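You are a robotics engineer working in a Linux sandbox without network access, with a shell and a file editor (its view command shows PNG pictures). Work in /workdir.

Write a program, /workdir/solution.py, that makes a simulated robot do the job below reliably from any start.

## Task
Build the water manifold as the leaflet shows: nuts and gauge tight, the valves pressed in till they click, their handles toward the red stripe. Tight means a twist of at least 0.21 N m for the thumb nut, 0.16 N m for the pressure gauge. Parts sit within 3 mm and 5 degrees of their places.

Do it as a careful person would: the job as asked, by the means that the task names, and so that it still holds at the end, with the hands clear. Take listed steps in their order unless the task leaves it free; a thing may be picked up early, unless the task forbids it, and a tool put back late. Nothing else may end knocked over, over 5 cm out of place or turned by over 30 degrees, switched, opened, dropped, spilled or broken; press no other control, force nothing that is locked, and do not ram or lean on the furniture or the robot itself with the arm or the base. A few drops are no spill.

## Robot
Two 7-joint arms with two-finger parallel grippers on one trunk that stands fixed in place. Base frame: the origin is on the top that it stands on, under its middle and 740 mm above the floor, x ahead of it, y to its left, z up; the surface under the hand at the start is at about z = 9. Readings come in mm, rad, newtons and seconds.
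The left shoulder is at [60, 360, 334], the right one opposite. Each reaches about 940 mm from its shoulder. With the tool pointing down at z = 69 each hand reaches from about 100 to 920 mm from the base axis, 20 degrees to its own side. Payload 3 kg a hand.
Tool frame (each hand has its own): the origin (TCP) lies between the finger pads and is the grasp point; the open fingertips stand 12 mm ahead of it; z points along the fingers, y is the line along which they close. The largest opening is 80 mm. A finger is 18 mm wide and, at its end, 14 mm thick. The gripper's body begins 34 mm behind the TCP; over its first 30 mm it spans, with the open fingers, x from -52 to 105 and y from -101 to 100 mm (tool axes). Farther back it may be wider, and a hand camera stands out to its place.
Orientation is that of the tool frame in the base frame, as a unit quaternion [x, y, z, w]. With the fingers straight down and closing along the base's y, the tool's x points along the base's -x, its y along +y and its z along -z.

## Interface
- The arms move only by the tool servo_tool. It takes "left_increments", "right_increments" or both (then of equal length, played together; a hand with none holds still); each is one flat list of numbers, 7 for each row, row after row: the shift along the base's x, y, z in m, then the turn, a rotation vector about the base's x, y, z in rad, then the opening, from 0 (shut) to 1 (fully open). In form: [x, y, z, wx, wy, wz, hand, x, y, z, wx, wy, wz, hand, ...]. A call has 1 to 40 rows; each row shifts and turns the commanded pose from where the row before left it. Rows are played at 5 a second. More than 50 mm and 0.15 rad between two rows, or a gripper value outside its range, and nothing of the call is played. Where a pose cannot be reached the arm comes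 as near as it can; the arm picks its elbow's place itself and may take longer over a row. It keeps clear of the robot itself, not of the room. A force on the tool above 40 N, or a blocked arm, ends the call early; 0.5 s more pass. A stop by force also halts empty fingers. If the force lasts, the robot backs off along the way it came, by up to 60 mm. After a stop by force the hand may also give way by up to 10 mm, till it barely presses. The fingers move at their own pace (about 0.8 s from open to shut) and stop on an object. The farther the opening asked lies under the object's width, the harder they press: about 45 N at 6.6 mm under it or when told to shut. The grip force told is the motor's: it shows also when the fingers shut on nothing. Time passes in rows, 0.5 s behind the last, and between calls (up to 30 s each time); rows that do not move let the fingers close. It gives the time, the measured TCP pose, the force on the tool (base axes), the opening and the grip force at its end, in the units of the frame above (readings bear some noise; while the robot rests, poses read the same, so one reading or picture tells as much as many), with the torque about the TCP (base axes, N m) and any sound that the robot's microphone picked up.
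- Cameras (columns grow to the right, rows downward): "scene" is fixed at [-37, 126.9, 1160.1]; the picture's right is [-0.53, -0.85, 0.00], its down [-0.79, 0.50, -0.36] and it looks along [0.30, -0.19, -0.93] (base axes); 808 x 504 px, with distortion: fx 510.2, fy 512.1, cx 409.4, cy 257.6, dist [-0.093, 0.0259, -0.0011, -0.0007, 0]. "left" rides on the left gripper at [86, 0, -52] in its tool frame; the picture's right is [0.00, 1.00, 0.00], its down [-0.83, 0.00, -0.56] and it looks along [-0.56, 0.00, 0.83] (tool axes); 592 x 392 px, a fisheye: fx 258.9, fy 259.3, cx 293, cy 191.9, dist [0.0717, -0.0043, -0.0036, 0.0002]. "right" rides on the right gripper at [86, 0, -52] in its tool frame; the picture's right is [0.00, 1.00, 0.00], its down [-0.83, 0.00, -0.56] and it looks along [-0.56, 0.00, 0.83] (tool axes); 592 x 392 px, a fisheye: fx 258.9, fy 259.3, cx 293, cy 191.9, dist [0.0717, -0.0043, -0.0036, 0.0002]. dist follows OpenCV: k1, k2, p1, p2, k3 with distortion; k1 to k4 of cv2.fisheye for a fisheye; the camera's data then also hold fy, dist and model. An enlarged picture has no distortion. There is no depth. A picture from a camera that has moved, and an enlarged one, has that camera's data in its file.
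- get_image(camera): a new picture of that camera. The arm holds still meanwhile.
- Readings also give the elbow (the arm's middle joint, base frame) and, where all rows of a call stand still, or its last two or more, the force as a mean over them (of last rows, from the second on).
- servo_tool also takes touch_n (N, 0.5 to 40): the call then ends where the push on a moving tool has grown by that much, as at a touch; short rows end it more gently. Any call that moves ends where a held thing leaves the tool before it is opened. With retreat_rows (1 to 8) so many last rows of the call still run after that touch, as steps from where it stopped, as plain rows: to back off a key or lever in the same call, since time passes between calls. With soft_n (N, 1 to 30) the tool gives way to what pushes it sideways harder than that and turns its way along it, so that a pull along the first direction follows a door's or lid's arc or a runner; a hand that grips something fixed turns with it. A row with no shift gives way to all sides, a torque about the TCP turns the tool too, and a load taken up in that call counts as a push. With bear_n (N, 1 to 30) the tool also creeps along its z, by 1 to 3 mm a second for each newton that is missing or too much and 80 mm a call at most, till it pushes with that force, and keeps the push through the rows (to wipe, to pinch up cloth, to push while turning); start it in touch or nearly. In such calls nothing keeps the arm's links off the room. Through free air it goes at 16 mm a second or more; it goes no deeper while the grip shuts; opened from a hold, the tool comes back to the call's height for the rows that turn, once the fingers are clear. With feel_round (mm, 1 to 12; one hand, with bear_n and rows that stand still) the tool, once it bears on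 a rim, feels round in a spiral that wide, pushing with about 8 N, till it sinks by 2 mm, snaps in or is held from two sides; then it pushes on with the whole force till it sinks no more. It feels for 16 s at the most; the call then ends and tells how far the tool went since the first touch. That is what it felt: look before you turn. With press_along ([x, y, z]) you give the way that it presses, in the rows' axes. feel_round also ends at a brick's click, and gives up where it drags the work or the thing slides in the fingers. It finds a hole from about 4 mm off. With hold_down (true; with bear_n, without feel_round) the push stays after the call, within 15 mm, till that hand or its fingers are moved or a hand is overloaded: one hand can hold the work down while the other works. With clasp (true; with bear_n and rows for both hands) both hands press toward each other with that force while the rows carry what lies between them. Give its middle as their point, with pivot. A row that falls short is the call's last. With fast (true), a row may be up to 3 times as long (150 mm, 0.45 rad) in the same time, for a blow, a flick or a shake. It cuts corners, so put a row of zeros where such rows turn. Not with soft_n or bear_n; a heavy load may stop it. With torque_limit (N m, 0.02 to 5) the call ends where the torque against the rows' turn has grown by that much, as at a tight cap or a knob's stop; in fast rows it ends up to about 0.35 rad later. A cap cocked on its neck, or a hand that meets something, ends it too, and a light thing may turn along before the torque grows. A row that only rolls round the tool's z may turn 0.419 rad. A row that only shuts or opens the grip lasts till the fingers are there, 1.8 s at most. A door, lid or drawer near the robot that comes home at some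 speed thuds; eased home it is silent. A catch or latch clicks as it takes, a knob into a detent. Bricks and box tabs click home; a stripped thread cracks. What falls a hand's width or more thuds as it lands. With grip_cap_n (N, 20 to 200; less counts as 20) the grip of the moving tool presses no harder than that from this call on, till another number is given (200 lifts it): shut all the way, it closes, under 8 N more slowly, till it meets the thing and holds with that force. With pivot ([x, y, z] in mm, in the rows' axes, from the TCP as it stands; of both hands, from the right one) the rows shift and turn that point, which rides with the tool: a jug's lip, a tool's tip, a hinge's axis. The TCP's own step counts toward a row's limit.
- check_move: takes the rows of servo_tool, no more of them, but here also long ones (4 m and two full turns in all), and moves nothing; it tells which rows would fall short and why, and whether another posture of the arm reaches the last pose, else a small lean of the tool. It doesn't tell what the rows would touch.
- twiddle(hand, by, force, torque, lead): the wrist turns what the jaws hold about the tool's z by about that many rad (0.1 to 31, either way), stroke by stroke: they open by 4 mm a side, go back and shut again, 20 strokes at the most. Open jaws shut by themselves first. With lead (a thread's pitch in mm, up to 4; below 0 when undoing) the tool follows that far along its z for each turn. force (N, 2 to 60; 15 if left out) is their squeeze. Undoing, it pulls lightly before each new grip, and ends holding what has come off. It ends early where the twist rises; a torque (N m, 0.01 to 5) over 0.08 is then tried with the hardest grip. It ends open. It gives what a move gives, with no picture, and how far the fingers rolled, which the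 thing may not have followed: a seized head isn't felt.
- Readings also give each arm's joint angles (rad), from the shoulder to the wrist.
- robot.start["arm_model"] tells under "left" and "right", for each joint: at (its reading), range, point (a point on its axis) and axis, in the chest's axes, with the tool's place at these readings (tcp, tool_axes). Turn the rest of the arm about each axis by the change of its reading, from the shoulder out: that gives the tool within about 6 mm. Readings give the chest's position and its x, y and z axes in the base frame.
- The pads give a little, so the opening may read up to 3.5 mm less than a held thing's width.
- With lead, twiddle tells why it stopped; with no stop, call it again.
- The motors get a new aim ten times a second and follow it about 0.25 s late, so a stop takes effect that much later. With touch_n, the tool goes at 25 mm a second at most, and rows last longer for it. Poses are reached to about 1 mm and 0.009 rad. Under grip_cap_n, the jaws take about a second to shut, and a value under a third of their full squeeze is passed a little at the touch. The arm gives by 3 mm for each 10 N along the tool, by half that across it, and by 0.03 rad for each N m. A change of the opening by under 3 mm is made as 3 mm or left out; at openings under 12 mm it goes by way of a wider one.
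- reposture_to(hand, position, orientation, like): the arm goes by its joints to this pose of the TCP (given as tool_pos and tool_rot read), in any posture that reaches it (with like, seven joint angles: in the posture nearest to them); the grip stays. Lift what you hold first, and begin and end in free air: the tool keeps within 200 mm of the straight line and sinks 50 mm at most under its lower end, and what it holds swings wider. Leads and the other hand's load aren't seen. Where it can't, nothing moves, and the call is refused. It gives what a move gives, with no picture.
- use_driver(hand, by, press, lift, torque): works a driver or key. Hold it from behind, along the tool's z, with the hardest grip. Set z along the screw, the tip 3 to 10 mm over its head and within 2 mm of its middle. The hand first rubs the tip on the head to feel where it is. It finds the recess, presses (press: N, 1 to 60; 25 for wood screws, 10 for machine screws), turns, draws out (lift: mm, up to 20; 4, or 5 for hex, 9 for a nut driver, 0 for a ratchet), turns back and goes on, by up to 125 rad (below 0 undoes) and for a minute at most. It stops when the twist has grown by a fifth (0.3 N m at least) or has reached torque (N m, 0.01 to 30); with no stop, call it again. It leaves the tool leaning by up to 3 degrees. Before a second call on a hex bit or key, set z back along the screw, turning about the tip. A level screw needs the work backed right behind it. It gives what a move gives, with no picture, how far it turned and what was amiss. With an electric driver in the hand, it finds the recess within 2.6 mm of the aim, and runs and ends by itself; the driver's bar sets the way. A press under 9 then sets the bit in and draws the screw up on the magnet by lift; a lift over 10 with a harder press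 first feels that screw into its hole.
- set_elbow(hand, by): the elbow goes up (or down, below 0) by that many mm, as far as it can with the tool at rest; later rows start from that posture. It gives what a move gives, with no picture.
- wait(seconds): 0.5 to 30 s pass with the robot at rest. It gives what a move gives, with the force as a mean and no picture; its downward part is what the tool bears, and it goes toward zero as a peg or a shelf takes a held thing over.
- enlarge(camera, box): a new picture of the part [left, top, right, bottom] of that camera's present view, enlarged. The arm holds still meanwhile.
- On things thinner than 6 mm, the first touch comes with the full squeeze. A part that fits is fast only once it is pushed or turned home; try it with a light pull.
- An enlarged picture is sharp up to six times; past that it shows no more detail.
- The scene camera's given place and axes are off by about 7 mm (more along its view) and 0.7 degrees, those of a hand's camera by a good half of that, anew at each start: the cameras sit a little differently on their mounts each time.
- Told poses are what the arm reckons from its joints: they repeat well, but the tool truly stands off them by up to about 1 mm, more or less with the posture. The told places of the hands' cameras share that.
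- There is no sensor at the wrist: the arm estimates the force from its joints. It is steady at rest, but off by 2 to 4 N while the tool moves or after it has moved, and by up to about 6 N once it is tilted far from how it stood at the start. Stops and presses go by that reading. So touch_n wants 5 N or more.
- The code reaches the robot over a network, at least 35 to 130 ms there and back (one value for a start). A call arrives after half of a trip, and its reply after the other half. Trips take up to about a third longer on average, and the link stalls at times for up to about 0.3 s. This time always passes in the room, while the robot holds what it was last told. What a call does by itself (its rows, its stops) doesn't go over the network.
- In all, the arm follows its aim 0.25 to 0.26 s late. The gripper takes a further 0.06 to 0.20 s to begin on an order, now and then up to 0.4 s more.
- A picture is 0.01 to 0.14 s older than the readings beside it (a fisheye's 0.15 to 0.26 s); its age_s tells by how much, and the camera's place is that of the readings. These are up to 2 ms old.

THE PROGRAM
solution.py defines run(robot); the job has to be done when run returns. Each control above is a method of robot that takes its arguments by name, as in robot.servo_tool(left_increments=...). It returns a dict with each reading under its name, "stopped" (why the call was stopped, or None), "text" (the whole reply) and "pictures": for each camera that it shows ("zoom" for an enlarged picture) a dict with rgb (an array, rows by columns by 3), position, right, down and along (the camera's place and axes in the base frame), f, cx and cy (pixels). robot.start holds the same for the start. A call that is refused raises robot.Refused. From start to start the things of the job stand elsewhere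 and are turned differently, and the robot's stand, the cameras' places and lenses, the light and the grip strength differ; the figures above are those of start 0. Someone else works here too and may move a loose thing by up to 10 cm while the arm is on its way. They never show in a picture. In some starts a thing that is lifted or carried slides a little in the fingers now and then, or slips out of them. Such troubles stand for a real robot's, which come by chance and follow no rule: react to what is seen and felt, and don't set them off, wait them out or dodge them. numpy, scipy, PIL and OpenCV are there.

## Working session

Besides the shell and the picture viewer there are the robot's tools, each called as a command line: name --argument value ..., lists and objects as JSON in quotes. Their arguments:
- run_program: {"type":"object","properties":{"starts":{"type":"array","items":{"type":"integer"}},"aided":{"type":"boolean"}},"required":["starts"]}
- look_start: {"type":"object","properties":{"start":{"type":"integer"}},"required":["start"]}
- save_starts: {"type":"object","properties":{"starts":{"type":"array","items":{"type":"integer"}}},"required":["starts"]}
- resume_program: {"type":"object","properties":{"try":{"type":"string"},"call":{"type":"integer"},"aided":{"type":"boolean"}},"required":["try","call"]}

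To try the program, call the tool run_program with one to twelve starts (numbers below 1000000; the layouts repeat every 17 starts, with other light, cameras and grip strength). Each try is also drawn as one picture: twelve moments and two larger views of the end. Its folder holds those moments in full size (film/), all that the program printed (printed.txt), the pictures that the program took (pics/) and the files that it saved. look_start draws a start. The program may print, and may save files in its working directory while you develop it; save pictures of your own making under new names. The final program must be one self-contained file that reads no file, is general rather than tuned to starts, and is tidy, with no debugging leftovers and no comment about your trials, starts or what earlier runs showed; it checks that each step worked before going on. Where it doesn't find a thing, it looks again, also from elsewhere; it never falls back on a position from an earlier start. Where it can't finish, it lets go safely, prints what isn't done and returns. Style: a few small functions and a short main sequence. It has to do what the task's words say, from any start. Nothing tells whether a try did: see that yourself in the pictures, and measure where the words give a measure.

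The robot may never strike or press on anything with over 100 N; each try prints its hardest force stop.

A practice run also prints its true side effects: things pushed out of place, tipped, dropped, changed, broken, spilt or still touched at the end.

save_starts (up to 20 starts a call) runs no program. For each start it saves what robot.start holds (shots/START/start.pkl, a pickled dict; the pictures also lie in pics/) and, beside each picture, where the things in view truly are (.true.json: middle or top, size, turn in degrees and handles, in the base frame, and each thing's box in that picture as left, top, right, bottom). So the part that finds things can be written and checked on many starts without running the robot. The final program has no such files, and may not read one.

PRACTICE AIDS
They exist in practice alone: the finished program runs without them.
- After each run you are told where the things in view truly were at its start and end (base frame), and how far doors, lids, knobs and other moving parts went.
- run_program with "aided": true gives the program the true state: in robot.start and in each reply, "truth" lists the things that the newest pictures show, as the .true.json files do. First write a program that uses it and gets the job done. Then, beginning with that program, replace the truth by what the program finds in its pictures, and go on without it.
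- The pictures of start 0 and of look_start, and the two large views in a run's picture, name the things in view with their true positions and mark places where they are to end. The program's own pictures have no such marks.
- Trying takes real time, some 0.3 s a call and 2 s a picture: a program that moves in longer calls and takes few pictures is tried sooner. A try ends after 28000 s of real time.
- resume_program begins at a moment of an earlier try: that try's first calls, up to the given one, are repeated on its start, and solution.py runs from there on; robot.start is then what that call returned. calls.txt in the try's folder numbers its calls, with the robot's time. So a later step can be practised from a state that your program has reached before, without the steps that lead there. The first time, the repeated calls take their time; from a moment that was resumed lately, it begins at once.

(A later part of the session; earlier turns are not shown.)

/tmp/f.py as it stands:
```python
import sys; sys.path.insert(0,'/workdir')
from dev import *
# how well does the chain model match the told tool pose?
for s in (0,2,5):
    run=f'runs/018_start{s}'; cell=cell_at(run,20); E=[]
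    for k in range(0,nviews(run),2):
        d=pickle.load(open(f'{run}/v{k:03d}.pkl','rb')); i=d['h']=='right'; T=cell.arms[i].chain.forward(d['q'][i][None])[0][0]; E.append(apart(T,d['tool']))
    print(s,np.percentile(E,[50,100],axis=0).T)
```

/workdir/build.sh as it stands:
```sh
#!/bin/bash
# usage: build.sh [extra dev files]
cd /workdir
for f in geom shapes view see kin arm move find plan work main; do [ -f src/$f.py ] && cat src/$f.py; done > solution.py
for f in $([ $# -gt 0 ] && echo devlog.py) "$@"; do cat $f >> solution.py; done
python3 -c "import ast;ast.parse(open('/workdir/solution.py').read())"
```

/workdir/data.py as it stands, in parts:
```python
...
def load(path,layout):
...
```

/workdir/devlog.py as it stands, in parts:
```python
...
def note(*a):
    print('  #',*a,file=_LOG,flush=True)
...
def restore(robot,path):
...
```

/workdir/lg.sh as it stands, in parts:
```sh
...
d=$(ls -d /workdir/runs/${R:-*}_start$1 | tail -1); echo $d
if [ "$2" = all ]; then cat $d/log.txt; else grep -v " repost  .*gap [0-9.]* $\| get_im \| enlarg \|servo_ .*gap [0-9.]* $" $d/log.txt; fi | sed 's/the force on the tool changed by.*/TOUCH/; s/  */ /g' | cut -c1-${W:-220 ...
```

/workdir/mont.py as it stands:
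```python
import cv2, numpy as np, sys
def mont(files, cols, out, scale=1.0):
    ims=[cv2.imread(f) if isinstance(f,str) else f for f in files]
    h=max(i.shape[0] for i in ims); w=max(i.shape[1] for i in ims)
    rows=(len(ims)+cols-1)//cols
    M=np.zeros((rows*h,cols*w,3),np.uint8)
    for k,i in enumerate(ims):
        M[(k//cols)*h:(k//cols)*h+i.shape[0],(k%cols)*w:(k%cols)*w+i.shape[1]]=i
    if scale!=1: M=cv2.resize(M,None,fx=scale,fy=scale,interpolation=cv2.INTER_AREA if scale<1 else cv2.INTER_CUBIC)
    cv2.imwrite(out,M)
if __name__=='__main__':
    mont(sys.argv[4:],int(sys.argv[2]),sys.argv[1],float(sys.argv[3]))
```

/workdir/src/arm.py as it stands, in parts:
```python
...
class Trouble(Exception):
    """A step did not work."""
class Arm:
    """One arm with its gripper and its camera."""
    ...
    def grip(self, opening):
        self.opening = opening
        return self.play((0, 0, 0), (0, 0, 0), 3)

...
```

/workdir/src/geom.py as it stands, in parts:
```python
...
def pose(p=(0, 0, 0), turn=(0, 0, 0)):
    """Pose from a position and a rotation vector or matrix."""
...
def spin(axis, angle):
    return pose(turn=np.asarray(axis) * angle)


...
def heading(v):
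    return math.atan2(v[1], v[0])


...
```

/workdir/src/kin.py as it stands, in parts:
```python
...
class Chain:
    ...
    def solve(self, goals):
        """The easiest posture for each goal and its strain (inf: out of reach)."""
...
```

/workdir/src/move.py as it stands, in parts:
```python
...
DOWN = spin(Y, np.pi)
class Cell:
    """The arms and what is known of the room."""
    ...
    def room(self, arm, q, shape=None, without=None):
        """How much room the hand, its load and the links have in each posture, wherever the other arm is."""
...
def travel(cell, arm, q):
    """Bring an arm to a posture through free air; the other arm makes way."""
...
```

```bash
cd /workdir && cat dev.py | head -120; ls runs/022_start0 | grep -v "^v[0-9]" ; head -c 1500 runs/022_start0/calls.txt; grep -c . runs/022_start0/calls.txt
```

```text
import pickle,sys,glob,json,os
for f in ['geom','shapes','view','see','kin','arm','move','find','plan','work','main']:
    if os.path.exists(f'/workdir/src/{f}.py'): exec(compile(open(f'/workdir/src/{f}.py').read(),f,'exec'))
from mont import mont
np.set_printoptions(precision=2,suppress=True,linewidth=160)
def ortho(view,T,xs,ys,res,grid=10):
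    """rectified on plane z=0 of T; picture: x up, y left"""
    gx=np.arange(xs[1],xs[0],-res); gy=np.arange(ys[1],ys[0],-res)
    P=np.stack(np.broadcast_arrays(gx[:,None],gy[None,:],0.),-1)
    im=view.sample(view.rgb,view.project(apply(T,P)))[...,::-1].copy()
    if grid:
        o=im.copy()
        for x in np.arange(np.ceil(xs[0]/grid)*grid,xs[1],grid):
            r=int(round((xs[1]-x)/res)); cv2.line(o,(0,r),(im.shape[1],r),(0,255,0),1); cv2.putText(im,'%d'%x,(0,r),0,.35,(0,0,0))
        for y in np.arange(np.ceil(ys[0]/grid)*grid,ys[1],grid):
            c=int(round((ys[1]-y)/res)); cv2.line(o,(c,0),(c,im.shape[0]),(0,255,0),1); cv2.putText(im,'%d'%y,(c-8,10),0,.3,(0,0,0))
        im=cv2.addWeighted(im,.8,o,.2,0)
    return im
def draw(view,things,others=(),step=1.5,scale=1,im=None):
    if im is None: im=cv2.resize(view.rgb[...,::-1].copy(),None,fx=scale,fy=scale,interpolation=cv2.INTER_CUBIC)
    for k,(shape,T) in enumerate(things):
        p,o,c=visible_outline(view,shape,T,[t for j,t in enumerate(things) if j!=k]+list(others),step)
        if len(p):
            for u in (view.project(apply(T,p))+.5)*scale-.5: cv2.circle(im,(int(u[0]*16),int(u[1]*16)),12,(0,255,0),-1,cv2.LINE_AA,4)
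    return im
def loadpic(f):
    p=json.load(open(f[:-4]+'.json')); p['rgb']=cv2.imread(f)[...,::-1].copy(); return p
def note(*a): print("  #",*a)
def err(*a): return ""
def lastrun(s): return sorted(glob.glob(f'/workdir/runs/*_start{s}'))[-1]
_CELLS={}
class FakeRobot:
    class Refused(Exception):pass
    def __init__(s,st): s.start=st
def lv(run,k):
    """view k of a run, with .robot, .d (logged state), .things"""
    d=pickle.load(open(f'{run}/v{k:03d}.pkl','rb')); s=int(run.split('start')[-1])%17
    if s not in _CELLS: _CELLS[s]=Cell(FakeRobot(pickle.load(open(f'/workdir/shots/{s}/start.pkl','rb'))))
    cell=_CELLS[s]; v=View(d['pic'],d['mount']); v.tool=d['tool']; v.d=d
    v.robot=[(hand_shape(round(d['gap']))[:3],d['tool'])]
    for a,q,g in zip(cell.arms,d['q'],d['gaps']):
        v.robot+=[(BALL,pose(p)) for p in a.chain.links(q[None])[0][:(7 if a.name==d['h'] else 10)]]
        if a.name!=d['h']: v.robot.append((hand_shape(round(g)),a.chain.forward(q[None])[0][0]))
    v.fixed=[(TABLE,np.eye(4)),(POLE,np.eye(4))]+[a.foot for a in cell.arms]+([(PLATE,d['plate']),(WALLS,d['plate'])] if d['plate'] is not None else [])
    v.parts=[(kinds()[n].shape,T) for n,T,p in d['parts'] if T is not None]
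    return v
def wire(v,things,im=None,col=(0,255,0),step=2):
    im=v.rgb[...,::-1].copy() if im is None else np.ascontiguousarray(im)
    for solids,T in things:
        for s in solids:
            p,_=s.outline(apply(inv(T),v.T[:3,3]),step)
            for u in v.project(apply(T,p)):
                if abs(u).max()<2000: cv2.circle(im,(int(u[0]+.5),int(u[1]+.5)),0,col,-1)
    return im
def edgepic(v,shape,T,others=(),reach=1.5,step=2,im=None):
    if im is None: im=v.rgb[...,::-1].copy()
    e=find_edges(v,shape,T,list(others)+v.robot,reach,step)
    for p,w,m in zip(v.project(apply(T,e[0])),e[3],misfit(v,e,T)):
        cv2.circle(im,(int(p[0]*16),int(p[1]*16)),10,(0,255,0) if w>.5 and abs(m)<reach/2 else (255,0,255),-1,cv2.LINE_AA,4)
    return im
def cell_at(run,k,sname='s0'):
    """Cell as at view k of a run"""
    S=pickle.load(open(f'{run}/s0.pkl','rb')); d=pickle.load(open(f'{run}/v{k:03d}.pkl','rb'))
    cell=Cell(FakeRobot(S['start'])); cell.plate=Part(Looks(PLATE,6),d['plate']); cell.unseen.clear()
    cell.fixtures+=[(PLATE,cell.plate.T),(WALLS,cell.plate.T),(BLOCK,S['fix'][0]),(LEAFLET,S['fix'][1])]
    for n,T,pl in d['parts']:
        cell.parts.append(Part(kinds()[n],T)); cell.parts[-1].placed=pl; cell.parts[-1].tries=1
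    for a,q,g,m in zip(cell.arms,d['q'],d['gaps'],S['arms']):
        setq(a,q,g); a.mount=m[0]
        if a.name==d['h'] and d['load']:
            c=[p for p in cell.parts if p.kind.name==d['load'] and not p.placed]
            a.load=c[0] if len(c)==1 else cell.parts[d['li']] if 'li' in d else c[0]; a.hold=d['hold']; a.width=g
    return cell
def setq(a,q,g=None):
    T=a.chain.forward(np.array(q)[None])[0][0]
    a.readings.update({a.name+'_joint angles':list(q),a.name+'_tool_pos':list(T[:3,3]),a.name+'_tool_rot':list(Rotation.from_matrix(T[:3,:3]).as_quat())})
    if g is not None: a.readings[a.name+'_finger_gap']=g
def nviews(run): return len(glob.glob(run+'/v*.pkl'))
def goals_of(cell,step):
    base=next((p for p in cell.parts if p.kind.name==step.base),cell.plate)
    return base.T@step.seat@kinds()[step.name].turns
def tname(cell,solids):
    for n in ('TABLE','POLE','PLATE','WALLS','BLOCK','LEAFLET','FOOT','BALL'):
        if solids is globals()[n]: return n
    return next((k.name for k in kinds().values() if k.shape is solids),'other')
def why(cell,shape,T,things,lim=4):
    out=[]
    for solids,U in things:
        for i,a in enumerate(shape):
            for j,b in enumerate(solids):
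                g=gaps([a],T,[([b],U)])[0]
                if g<lim: out.append(f'h{i}-{tname(cell,solids)}{j}:{g:.1f}')
    return ' '.join(out)
def views_before(run,word):
    """index of the last view before each log line containing word"""
    k=None; out=[]
    for l in open(run+'/log.txt'):
        if ' get_im ' in l or ' enlarg ' in l: k=int(l.split()[-1])
        if word in l and k not in out: out.append(k)
    return out
LOGH=[]
calls.txt
film
film.png
log.txt
pics
printed.txt
s0.pkl
s1.pkl
s10.pkl
s11.pkl
s12.pkl
s2.pkl
s3.pkl
s4.pkl
s5.pkl
s6.pkl
s7.pkl
s8.pkl
s9.pkl
solution.py
1 1.5 s reposture_to
2 2.6 s wait
3 2.7 s get_image
4 4.9 s reposture_to
5 6.5 s reposture_to
6 7.6 s wait
7 7.7 s enlarge
8 10.5 s reposture_to
9 11.6 s wait
10 11.7 s enlarge
11 15.5 s reposture_to
12 16.6 s wait
13 16.6 s enlarge
14 18.3 s reposture_to
15 19.4 s wait
16 19.5 s enlarge
17 23.5 s reposture_to
18 26.0 s reposture_to
19 27.1 s wait
20 27.2 s enlarge
21 31.4 s reposture_to
22 32.5 s wait
23 32.6 s enlarge
24 35.0 s reposture_to
25 36.1 s wait
26 36.2 s enlarge
27 42.4 s reposture_to
28 43.5 s wait
29 43.8 s enlarge
30 47.0 s reposture_to
31 48.1 s wait
32 48.2 s get_image
33 50.0 s reposture_to
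34 51.0 s wait
35 51.1 s get_image
36 52.8 s reposture_to
37 53.9 s wait
38 54.0 s get_image
39 56.0 s reposture_to
40 57.1 s wait
41 57.2 s get_image
42 59.3 s reposture_to
43 60.4 s wait
44 60.5 s get_image
45 62.5 s reposture_to
46 63.9 s reposture_to
47 65.5 s reposture_to
48 66.5 s wait
49 66.7 s get_image
50 69.1 s reposture_to
51 70.2 s wait
52 70.3 s get_image
53 73.1 s reposture_to
54 74.2 s wait
55 74.3 s get_image
56 105.0 s reposture_to
57 106.1 s wait
58 106.2 s get_image
59 109.3 s reposture_to
60 111.8 s reposture_to
61 112.9 s wait
62 113.0 s get_image
63 119.1 s servo_tool
64 120.7 s reposture_to
65 121.8 s wait
66 121.9 s enlarge
67 124.2 s servo_tool
68 125.8 s servo_tool
69 127.2 s servo_tool
70 128.6 s servo_tool
71 132.6 s servo_tool
72 133.7 s wait
73 133.8 s get_image
74 137.4 s reposture_to
75 138.8 s reposture_to
76 139.9 s wait
77 140.0 s get_i908
```

```bash
cd /workdir && grep -n -B3 -A2 "REFUSED" runs/022_start0/log.txt | sed 's/the force on the tool changed by.*/TOUCH/; s/  */ /g; s/reposture_to was refused: it found no way there; nothing moved//' | cut -c1-150 | head -150
```

```text
295- # hold nut [-0.08 0.02 -0.23] [-0. -0.06 0. ] q 0.91 ERR [ 0.8 -0.3 -0. ] tilt 0/0
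296-268 625s/1077 R repost [ 514.5 -292. 109.4] F [ 1.1 2.4 -0.8] gap 31.1 
297-269 627s/1079 R repost [ 569.2 -119. 233.1] F [ 2. 1.5 -1.8] gap 31.1 
298:REFUSED right 
299- # TROUBLE 
300-270 628s/1081 R servo_ d=[0. 0. 0.] [ 568.8 -119. 232.7] F [ 1.9 1.4 -1.6] gap 31.1 
301:REFUSED right 
302- # TROUBLE 
303-271 630s/1083 R servo_ d=[0. 0. 0.] [ 568.9 -119. 232.7] F [ 1.9 1.5 -1.7] gap 31.1 
--
455-400 1102s/1869 L repost [418.1 176.2 171.1] F [-3.9 -1.4 -1. ] gap 35.6 
456-401 1105s/1875 R repost [357.6 70.1 147.8] F [ 2.4 0.6 -0.8] gap 26.5 
457-402 1107s/1879 R repost [519. 27.9 193.7] F [ 1.6 2.1 -1.4] gap 26.5 
458:REFUSED right 
459- # meet 15 [0. 0. 4.5] [ 0.87 -0.5 0. ] [[ 0.06 -1. 0.02]
460- [359.25 78.24 181.27]]
--
532-466 1248s/2169 L repost [397. 83.4 285.1] F [-1.7 0.4 -1.7] gap 30.4 
533-467 1250s/2171 L repost [129.2 -33.5 398.2] F [ 1.3 -1. 0.2] gap 30.4 
534-468 1252s/2174 R repost [ 403.4 -148.7 211.6] F [2.7 2. 0. ] gap 26.7 
535:REFUSED right 
536- # pick blue valve right 27 [0. 4. 4.5] [ 0. -1. 0.] [-0. 0. -1.]
537-469 1253s/2175 R servo_ d=[0. 0. 0.] [ 403.6 -148.7 211.8] F [2.6 1.9 0. ] gap 26.7 
538:REFUSED right 
539- # pick blue valve right 27 [0. 4. 4.5] [ 0. -1. -0.] [-0. 0. -1.]
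540-470 1255s/2176 R servo_ d=[0. 0. 0.] [ 403.5 -148.6 211.8] F [ 2.7 2. -0.1] gap 26.7 
541:REFUSED right 
542- # pick blue valve right 27 [0. 6.93 0.5 ] [ 0. -0.87 0.5 ] [-0.15 -0.47 -0.87]
543-471 1256s/2177 R servo_ d=[0. 0. 0.] [ 403.5 -148.6 211.8] F [2.9 1.9 0. ] gap 26.7 
544-472 1258s/2180 R repost [ 263.5 -519.3 71.6] F [-0.1 0.3 0.4] gap 26.7 
545:REFUSED right 
546- # pick blue valve right 27 [0. 7.73 2.43] [ 0. -0.97 0.26] [-0.08 -0.25 -0.97]
547-473 1259s/2181 R servo_ d=[0. 0. 0.] [ 263.5 -519.2 71.4] F [0.5 1.1 0.3] gap 26.7 
548-474 1265s/2187 R repost [ 445.4 -376.7 107.5] F [ 1.7 2.5 -0.3] gap 26.7 
549:REFUSED right 
550- # pick blue valve right 47 [ 6. 3.86 28.96] [ 0. -0.97 0.26] [-0.08 -0.25 -0.97]
551-475 1266s/2188 R servo_ d=[0. 0. 0.] [ 445.4 -376.7 107.5] F [ 1.8 2.7 -0.3] gap 46.7 
552:REFUSED right 
553- # pick blue valve right 47 [ 6. 7.73 27.93] [ 0. -0.97 0.26] [-0.08 -0.25 -0.97]
554-476 1267s/2190 R servo_ d=[0. 0. 0.] [ 445.4 -376.7 107.5] F [ 1.8 2.5 -0.5] gap 46.7 
555:REFUSED right 
556- # pick blue valve right 47 [ 6. 4. 30.] [ 0. -1. 0.] [-0. 0. -1.]
557-477 1269s/2191 R servo_ d=[0. 0. 0.] [ 445.4 -376.7 107.5] F [ 1.7 2.6 -0.3] gap 46.7 
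--
569- # meet 22 [ 0. 0. 66.] [ 0. 0. -1.] [[ -0.03 0.59 -0.81]
570- [ 384.13 -123.15 180.81]]
571-489 1291s/2225 L servo_ d=[0. 0. 0.] [129.5 -33.5 397.7] F [-0.3 -0.4 -0.1] gap 34.3 
572:REFUSED right 
573- # meet 22 [ 0. 0. 66.] [ 0. 0. -1.] [[ -0.29 0.49 -0.83]
574- [433.5 7.52 165.78]]
--
916-796 1906s/3216 L repost [259.2 13.5 397.7] F [-0.8 0.6 -2.2] gap 0.0 
917-797 1908s/3218 R repost [ 231.5 -661.5 734.4] F [ 1.3 1.4 -0.8] gap 47.6 
918-798 1910s/3220 R repost [ 349.5 -807.7 451.4] F [0.6 0.8 0.1] gap 47.6 
919:REFUSED right 
920- # pick red valve right 47 [ 6. 7.73 27.93] [ 0. -0.97 0.26] [ 0.1 0.24 -0.97]
921-799 1912s/3221 R servo_ d=[0. 0. 0.] [ 349.4 -807.8 451.6] F [ 0.1 0.6 -0.2] gap 47.6 
922:REFUSED right 
923- # pick red valve right 47 [ 6. 3.86 28.96] [ 0. -0.97 0.26] [ 0.1 0.24 -0.97]
924-800 1913s/3222 R servo_ d=[0. 0. 0.] [ 349.4 -807.7 451.6] F [ 0.1 0.6 -0.2] gap 47.6 
925-801 1918s/3228 R repost [ 355.9 -687.6 196.4] F [0.5 0.9 1. ] gap 47.6 
926:REFUSED right 
927- # pick red valve right 47 [ 6. 6.93 40. ] [ 0. -0.87 0.5 ] [ 0.19 0.46 -0.87]
928-802 1919s/3229 R servo_ d=[0. 0. 0.] [ 356.1 -687.6 196.6] F [0.7 0.9 1.4] gap 47.6 
929:REFUSED right 
930- # pick red valve right 47 [ 6. 4. 30.] [ 0. -1. -0.] [ 0. 0. -1.]
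931-803 1920s/3230 R servo_ d=[0. 0. 0.] [ 356.1 -687.6 196.6] F [0.8 1. 1.4] gap 47.6 
932:REFUSED right 
933- # pick red valve right 47 [ 6. 7.73 27.93] [ 0. -0.97 0.26] [ 0.1 0.24 -0.97]
934-804 1922s/3231 R servo_ d=[0. 0. 0.] [ 356.1 -687.6 196.6] F [0.7 1. 1.3] gap 47.6 
935:REFUSED right 
936- # pick red valve right 47 [ 6. 6.93 26. ] [ 0. -0.87 0.5 ] [ 0.19 0.46 -0.87]
937-805 1923s/3233 R servo_ d=[0. 0. 0.] [ 356.1 -687.6 196.6] F [0.7 0.9 1.2] gap 47.6 
938:REFUSED right 
939- # pick red valve right 27 [0. 7.73 2.43] [ 0. -0.97 0.26] [ 0.1 0.24 -0.97]
940-806 1925s/3234 R servo_ d=[0. 0. 0.] [ 356.1 -687.6 196.5] F [0.8 0.9 1.2] gap 26.7 
941:REFUSED right 
942- # pick red valve right 27 [0. 7.73 2.43] [ 0. -0.97 0.26] [ 0.1 0.24 -0.97]
943-807 1926s/3235 R servo_ d=[0. 0. 0.] [ 356.1 -687.6 196.5] F [0.8 0.8 1.3] gap 26.7 
944:REFUSED right 
945- # pick red valve right 27 [0. 6.93 0.5 ] [ 0. -0.87 0.5 ] [ 0.19 0.46 -0.87]
946-808 1927s/3236 R servo_ d=[0. 0. 0.] [ 356.1 -687.6 196.5] F [0.8 0.9 1.3] gap 26.7 
947:REFUSED right 
948- # TROUBLE no way was found
949-809 1931s/3240 R repost [ 449.3 -594.8 506.7] F [2.2 1.8 0.7] gap 26.7 
--
963-823 1959s/3267 R repost [ -27.7 -773.9 772.1] F [ 0.9 -0.6 2.7] gap 26.7 
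964-824 1962s/3269 R repost [ 206.1 -609.7 422.5] F [ 0.4 1.5 -1.3] gap 26.7 
965-825 1964s/3271 R repost [ 604. -495.8 492.4] F [1.9 1.8 1.7] gap 26.7 
966:REFUSED right 
967- # pick red valve right 27 [0. 6.93 0.5 ] [ 0. -0.87 0.5 ] [ 0.19 0.46 -0.87]
968-826 1966s/3273 R servo_ d=[0. 0. 0.] [ 605.4 -495.5 492.3] F [1.9 0.6 1.5] gap 26.7 
969-827 1970s/3278 R repost [ 401.2 -627.1 166.3] F [0.2 1.9 0.1] gap 26.7 
970:REFUSED right 
971- # pick red valve right 27 [0. 7.73 2.43] [ 0. -0.97 0.26] [ 0.1 0.24 -0.97]
972-828 1972s/3279 R servo_ d=[0. 0. 0.] [ 401.3 -627.4 166.5] F [0.3 1.8 0.2] gap 26.7 
973:REFUSED right 
974- # pick red valve right 47 [ 6. 7.73 27.93] [ 0. -0.97 0.26] [ 0.1 0.24 -0.97]
975-829 1973s/3281 R servo_ d=[0. 0. 0.] [ 401.3 -627.3 166.4] F [0.1 1.8 0.2] gap 46.7 
976:REFUSED right 
977- # pick red valve right 47 [ 6. 6.93 40. ] [ 0. -0.87 0.5 ] [ 0.19 0.46 -0.87]
978-830 1974s/3282 R servo_ d=[0. 0. 0.] [ 401.3 -627.3 166.5] F [0.4 1.8 0.3] gap 46.7 
979:REFUSED right 
980- # pick red valve right 47 [ 6. 6.93 26. ] [ 0. -0.87 0.5 ] [ 0.19 0.46 -0.87]
981-831 1976s/3283 R servo_ d=[0. 0. 0.] [ 401.3 -627.3 166.5] F [0.3 2. 0.2] gap 46.7 
982-832 1980s/3287 R repost [ 361.9 -637.3 72.6] F [ 0.1 0.9 -0.6] gap 46.7 
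983-833 1983s/3290 R repost [ 530.9 -345.5 199.1] F [ 2.6 0.8 -2.4] gap 46.7 
984:REFUSED right 
985- # pick red valve right 27 [0. 6.93 0.5 ] [ 0. -0.87 0.5 ] [ 0.19 0.46 -0.87]
986-834 1985s/3291 R servo_ d=[0. 0. 0.] [ 531.2 -345.8 199.2] F [ 3.1 0.1 -1.2] gap 26.7 
987-835 1990s/3296 R repost [ 452.8 -537.4 95.1] F [ 1.9 0.2 -0.5] gap 26.7 
988:REFUSED right 
989- # pick red valve right 47 [ 6. 4. 30.] [ 0. -1. -0.] [ 0. -0. -1.]
990-836 1992s/3297 R servo_ d=[0. 0. 0.] [ 452.8 -537.5 95. ] F [ 1.9 -0.8 -0.3] gap 46.7 
991:REFUSED right 
992- # pick red valve right 79 [-0. 4. 33.4] [ 0. -1. 0.] [ 0. -0. -1.]
993-837 1993s/3299 R servo_ d=[0. 0. 0.] [ 452.8 -537.5 95. ] F [ 1.9 -0.7 -0.3] gap 78.7 
--
1005- # meet 22 [ 0.54 -2. 69.73] [-0.07 0.25 -0.97] [[ -0.03 0.94 -0.33]
1006- [473.66 -25.17 154.92]]
1007-849 2014s/3328 L servo_ d=[0. 0. 0.] [259.3 14.4 397.9] F [-2.4 -0.4 -0.5] gap 34.0 
1008:REFUSED right 
1009- # meet 22 [ 0. -2.07 69.73] [ 0. 0.26 -0.97] [[ 0.78 0.49 -0.4 ]
1010- [407.72 143.06 212.24]]
1011-850 2016s/3333 L servo_ d=[0. 0. 0.] [259.3 14.4 397.9] F [-2.4 -0.4 -0.5] gap 34.0 
1012-851 2018s/3336 L repost [232.7 154. 497.9] F [-0.5 -2.2 -0.8] gap 34.0 
1013:REFUSED right 
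1014- # meet 22 [-0.54 -2. 69.73] [ 0.07 0.25 -0.97] [[ -0.28 0.88 -0.38]
1015- [470.25 109.31 158.56]]
1016-852 2020s/3340 L servo_ d=[0. 0. 0.] [232.7 154.1 497.9] F [-1.2 -1.7 -0.8] gap 34.0 
1017:REFUSED right 
1018- # meet 35 [ 6. 0. 30.] [0. 0.87 0.5 ] [[ 0.18 0.84 -0.51]
1019- [382.21 69.99 265.99]]
```

```bash
cd /workdir && cat >> devlog.py <<'EOF'
_SW=[]; _swing=Arm.swing; _ARMS=[]
_cinit=Cell.__init__
def _cinit2(self,robot):
    _cinit(self,robot); _ARMS[:]=self.arms
Cell.__init__=_cinit2
def _swing2(self,q):
    o=_ARMS[self is _ARMS[0]]
    d=dict(arm=self.name,q0=self.q,q1=np.array(q),oq=o.q,gap=self.gap,ogap=o.gap,load=self.load and self.load.kind.name,hold=self.hold if self.load else None,n=_N[0],ok=False)
    try:
        r=_swing(self,q); d['ok']=r is not False; d['q2']=self.q; return r
    finally:
        _SW.append(d)
        with open('swings.pkl','ab') as f: pickle.dump(d,f)
Arm.swing=_swing2
def which(robot,run='022'):
    import glob
    for p in sorted(glob.glob(f'/workdir/runs/{run}_start*/s0.pkl')):
        S=pickle.load(open(p,'rb'))
        if np.allclose(S['start']['left_tool_pos'],robot.start['left_tool_pos']) and np.allclose(S['start']['right_tool_pos'],robot.start['right_tool_pos']): return p
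EOF
cat > t7.py <<'EOF'
def run(robot):
    cell=restore(robot,which(robot)); rng=np.random.default_rng(int(abs(robot.start['left_tool_pos'][0])*10))
    for a in cell.arms: a.opening=a.gap
    sw=Arm.swing
    def bis(self,q):
        try: return sw(self,q)
        except Trouble as e:
            if 'refused' not in str(e): raise
        hi=q
        for k in range(5):
            mid=(self.q+hi)/2
            if np.abs(mid-self.q).max()<0.02: break
            try:
                sw(self,mid)
            except Trouble: hi=mid; continue
            try: return sw(self,q)
            except Trouble: pass
        raise Trouble('refused for good')
    Arm.swing=bis
    t0=time.time()
    for a in cell.arms: a.grip(35)
    while time.time()-t0<900:
        arm=cell.arms[rng.integers(2)]
        for rep in range(6):
            u=rng.random(); s=arm.chain.point[1]; n=40
            if u<0.6:
                r=rng.uniform(200,370,n); an=rng.uniform(-1.7,1.7,n); P=np.c_[s[0]+r*np.cos(an),s[1]+r*np.sin(an),rng.uniform(70,170,n)]
                Ts=np.array([pose(p)@pose(turn=rng.normal(size=3)*[.25,.25,0])@spin(Z,rng.uniform(0,6.3))@DOWN for p in P])
            elif u<0.85:
                P=rng.uniform((280,-170,130),(470,170,270),(n,3))
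                Ts=np.array([pose(p)@spin(Z,heading(p-s)+rng.normal()*.6)@spin(Y,-rng.uniform(0.5,1.9))@DOWN@spin(Z,rng.uniform(0,6.3)) for p in P])
            else:
                P=rng.uniform((150,-500,80),(600,500,200),(n,3))
                Ts=np.array([pose(p)@pose(turn=rng.normal(size=3)*[.4,.4,0])@spin(Z,rng.uniform(0,6.3))@DOWN for p in P])
            q,c=arm.chain.solve(Ts); ok=(c<25)&(cell.room(arm,q)>18)
            if not ok.any(): continue
            try: travel(cell,arm,q[ok][0]); note('goal reached',u)
            except Trouble as e: note('goal FAILED',u,e)
    print('done',len(_SW),sum(not d['ok'] for d in _SW))
EOF
./build.sh t7.py
```

```text
(no output)
```

run_program --starts '[0,2,6,7]'

```text
start 0: the program ran to its end; ended at 1007 s after 407 calls; force stops 0; side effects: none; picture: runs/023_start0/film.png
truly, at the start (base frame, mm): hot water manifold middle [370.0, 257.0, 23.0], turned -6.0 degrees; cold water manifold middle [205.0, 161.0, 23.0], turned -7.0 degrees; clamp strap middle [382.0, 422.0, 9.0], turned -145.0 degrees; clamp strap middle [527.0, 97.0, 9.0], turned 37.0 degrees; hot outlet valve middle [202.0, -362.0, 12.0], turned 67.0 degrees; hot outlet valve middle [191.0, -231.0, 12.0], turned -109.0 degrees; hot outlet valve middle [576.0, -316.0, 12.0], turned 119.0 degrees; cold outlet valve middle [210.0, -490.0, 12.0], turned -107.0 degrees; cold outlet valve middle [522.0, -194.0, 12.0], turned -159.0 degrees; cold outlet valve middle [578.0, -493.0, 12.0], turned -16.0 degrees; thumb nut middle [476.0, -390.0, 30.0], turned -97.0 degrees; thumb nut middle [382.0, -434.0, 30.0], turned -70.0 degrees; pressure gauge middle [542.0, -69.0, 21.0], turned -37.0 degrees; manifold leaflet middle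 [702.0, -41.0, 133.0], turned -89.0 degrees
truly, at the end (base frame, mm): hot water manifold middle [370.0, 257.0, 23.0], turned -6.0 degrees; cold water manifold middle [205.0, 161.0, 23.0], turned -7.0 degrees; clamp strap middle [382.0, 422.0, 9.0], turned -145.0 degrees; clamp strap middle [527.0, 97.0, 9.0], turned 37.0 degrees; hot outlet valve middle [202.0, -362.0, 12.0], turned 67.0 degrees; hot outlet valve middle [191.0, -231.0, 12.0], turned -109.0 degrees; hot outlet valve middle [576.0, -316.0, 12.0], turned 119.0 degrees; cold outlet valve middle [210.0, -490.0, 12.0], turned -107.0 degrees; cold outlet valve middle [522.0, -194.0, 12.0], turned -159.0 degrees; cold outlet valve middle [578.0, -493.0, 12.0], turned -16.0 degrees; thumb nut middle [476.0, -390.0, 30.0], turned -97.0 degrees; thumb nut middle [382.0, -434.0, 30.0], turned -70.0 degrees; pressure gauge middle [542.0, -69.0, 21.0], turned -37.0 degrees
done 405 66

start 2: the program ran to its end; ended at 1025 s after 464 calls; force stops 0; side effects: none; picture: runs/023_start2/film.png
truly, at the start (base frame, mm): hot water manifold middle [295.0, 292.0, 23.0], turned -179.0 degrees; cold water manifold middle [308.0, 216.0, 23.0], turned -1.0 degrees; clamp strap middle [332.0, 498.0, 9.0], turned 84.0 degrees; clamp strap middle [585.0, 356.0, 9.0], turned -110.0 degrees; hot outlet valve middle [501.0, -257.0, 12.0], turned -30.0 degrees; hot outlet valve middle [459.0, -166.0, 18.0], turned -101.0 degrees; hot outlet valve middle [506.0, -401.0, 12.0], turned -104.0 degrees; cold outlet valve middle [518.0, -563.0, 12.0], turned -132.0 degrees; cold outlet valve middle [405.0, -543.0, 12.0], turned -57.0 degrees; cold outlet valve middle [521.0, -328.0, 12.0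], turned -26.0 degrees; thumb nut middle [397.0, -331.0, 30.0], turned -98.0 degrees; thumb nut middle [403.0, -397.0, 30.0], turned -78.0 degrees; pressure gauge middle [224.0, -322.0, 21.0], turned -35.0 degrees; manifold leaflet middle [658.0, -52.0, 133.0], turned -88.0 degrees
truly, at the end (base frame, mm): hot water manifold middle [295.0, 292.0, 23.0], turned -179.0 degrees; cold water manifold middle [308.0, 216.0, 23.0], turned -1.0 degrees; clamp strap middle [332.0, 498.0, 9.0], turned 84.0 degrees; clamp strap middle [585.0, 356.0, 9.0], turned -110.0 degrees; hot outlet valve middle [501.0, -257.0, 12.0], turned -30.0 degrees; hot outlet valve middle [459.0, -166.0, 18.0], turned -101.0 degrees; hot outlet valve middle [506.0, -401.0, 12.0], turned -104.0 degrees; cold outlet valve middle [518.0, -563.0, 12.0], turned -132.0 degrees; cold outlet valve middle [405.0, -543.0, 12.0], turned -57.0 degrees; cold outlet valve middle [521.0, -328.0, 12.0], turned -26.0 degrees; thumb nut middle [397.0, -331.0, 30.0], turned -98.0 degrees; thumb nut middle [403.0, -397.0, 30.0], turned -78.0 degrees; pressure gauge middle [224.0, -322.0, 21.0], turned -35.0 degrees; manifold leaflet middle [658.0, -52.0, 133.0], turned -88.0 degrees
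done 462 108

start 6: the program ran to its end; ended at 1040 s after 431 calls; force stops 0; side effects: none; picture: runs/023_start6/film.png
truly, at the start (base frame, mm): hot water manifold middle [424.0, 422.0, 23.0], turned 3.0 degrees; cold water manifold middle [394.0, 351.0, 23.0], turned 3.0 degrees; clamp strap middle [328.0, 628.0, 9.0], turned 142.0 degrees; clamp strap middle [685.0, 505.0, 9.0], turned 74.0 degrees; hot outlet valve middle [469.0, -38.0, 12.0], turned -106.0 degrees; hot outlet valve middle [605.0, -248.0, 12.0], turned -144.0 degrees; hot outlet valve middle [225.0, -233.0, 12.0], turned 64.0 degrees; cold outlet valve middle [197.0, 101.0, 12.0], turned 61.0 degrees; cold outlet valve middle [549.0, -24.0, 12.0], turned -52.0 degrees; cold outlet valve middle [537.0, 111.0, 12.0], turned -63.0 degrees; thumb nut middle [462.0, -215.0, 30.0], turned -106.0 degrees; thumb nut middle [464.0, -294.0, 30.0], turned -103.0 degrees; pressure gauge middle [517.0, -371.0, 21.0], turned 69.0 degrees; manifold leaflet middle [708.0, 105.0, 133.0], turned -90.0 degrees
truly, at the end (base frame, mm): hot water manifold middle [424.0, 422.0, 23.0], turned 3.0 degrees; cold water manifold middle [394.0, 351.0, 23.0], turned 3.0 degrees; clamp strap middle [328.0, 628.0, 9.0], turned 142.0 degrees; clamp strap middle [685.0, 505.0, 9.0], turned 74.0 degrees; hot outlet valve middle [469.0, -38.0, 12.0], turned -106.0 degrees; hot outlet valve middle [605.0, -248.0, 12.0], turned -144.0 degrees; hot outlet valve middle [206.0, -149.0, 12.0], turned 63.0 degrees; cold outlet valve middle [197.0, 101.0, 12.0], turned 61.0 degrees; cold outlet valve middle [549.0, -24.0, 12.0], turned -52.0 degrees; cold outlet valve middle [537.0, 111.0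, 12.0], turned -63.0 degrees; thumb nut middle [462.0, -215.0, 30.0], turned -106.0 degrees; thumb nut middle [464.0, -294.0, 30.0], turned -103.0 degrees; pressure gauge middle [517.0, -371.0, 21.0], turned 69.0 degrees
done 429 97

start 7: the program ran to its end; ended at 998 s after 390 calls; force stops 0; side effects: none; picture: runs/023_start7/film.png
truly, at the start (base frame, mm): hot water manifold middle [382.0, 345.0, 23.0], turned 0.0 degrees; cold water manifold middle [409.0, 262.0, 23.0], turned -4.0 degrees; clamp strap middle [126.0, 499.0, 9.0], turned 89.0 degrees; clamp strap middle [422.0, 490.0, 9.0], turned 153.0 degrees; hot outlet valve middle [674.0, -268.0, 12.0], turned 52.0 degrees; hot outlet valve middle [512.0, -58.0, 12.0], turned -122.0 degrees; hot outlet valve middle [108.0, -65.0, 12.0], turned -52.0 degrees; cold outlet valve middle [223.0, -291.0, 12.0], turned -170.0 degrees; cold outlet valve middle [346.0, -527.0, 12.0], turned 83.0 degrees; cold outlet valve middle [535.0, -182.0, 12.0], turned -18.0 degrees; thumb nut middle [408.0, -380.0, 30.0], turned -120.0 degrees; thumb nut middle [473.0, -334.0, 30.0], turned -84.0 degrees; pressure gauge middle [225.0, -52.0, 21.0], turned -162.0 degrees; manifold leaflet middle [713.0, 10.0, 133.0], turned -91.0 degrees
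truly, at the end (base frame, mm): hot water manifold middle [382.0, 345.0, 23.0], turned 0.0 degrees; cold water manifold middle [409.0, 262.0, 23.0], turned -4.0 degrees; clamp strap middle [126.0, 499.0, 9.0], turned 89.0 degrees; clamp strap middle [422.0, 490.0, 9.0], turned 153.0 degrees; hot outlet valve middle [674.0, -268.0, 12.0], turned 52.0 degrees; hot outlet valve middle [512.0, -58.0, 12.0], turned -122.0 degrees; hot outlet valve middle [108.0, -65.0, 12.0], turned -52.0 degrees; cold outlet valve middle [223.0, -291.0, 12.0], turned -170.0 degrees; cold outlet valve middle [346.0, -527.0, 12.0], turned 83.0 degrees; cold outlet valve middle [535.0, -182.0, 12.0], turned -18.0 degrees; thumb nut middle [408.0, -380.0, 30.0], turned -120.0 degrees; thumb nut middle [473.0, -334.0, 30.0], turned -84.0 degrees; pressure gauge middle [225.0, -52.0, 21.0], turned -162.0 degrees
done 388 67
```

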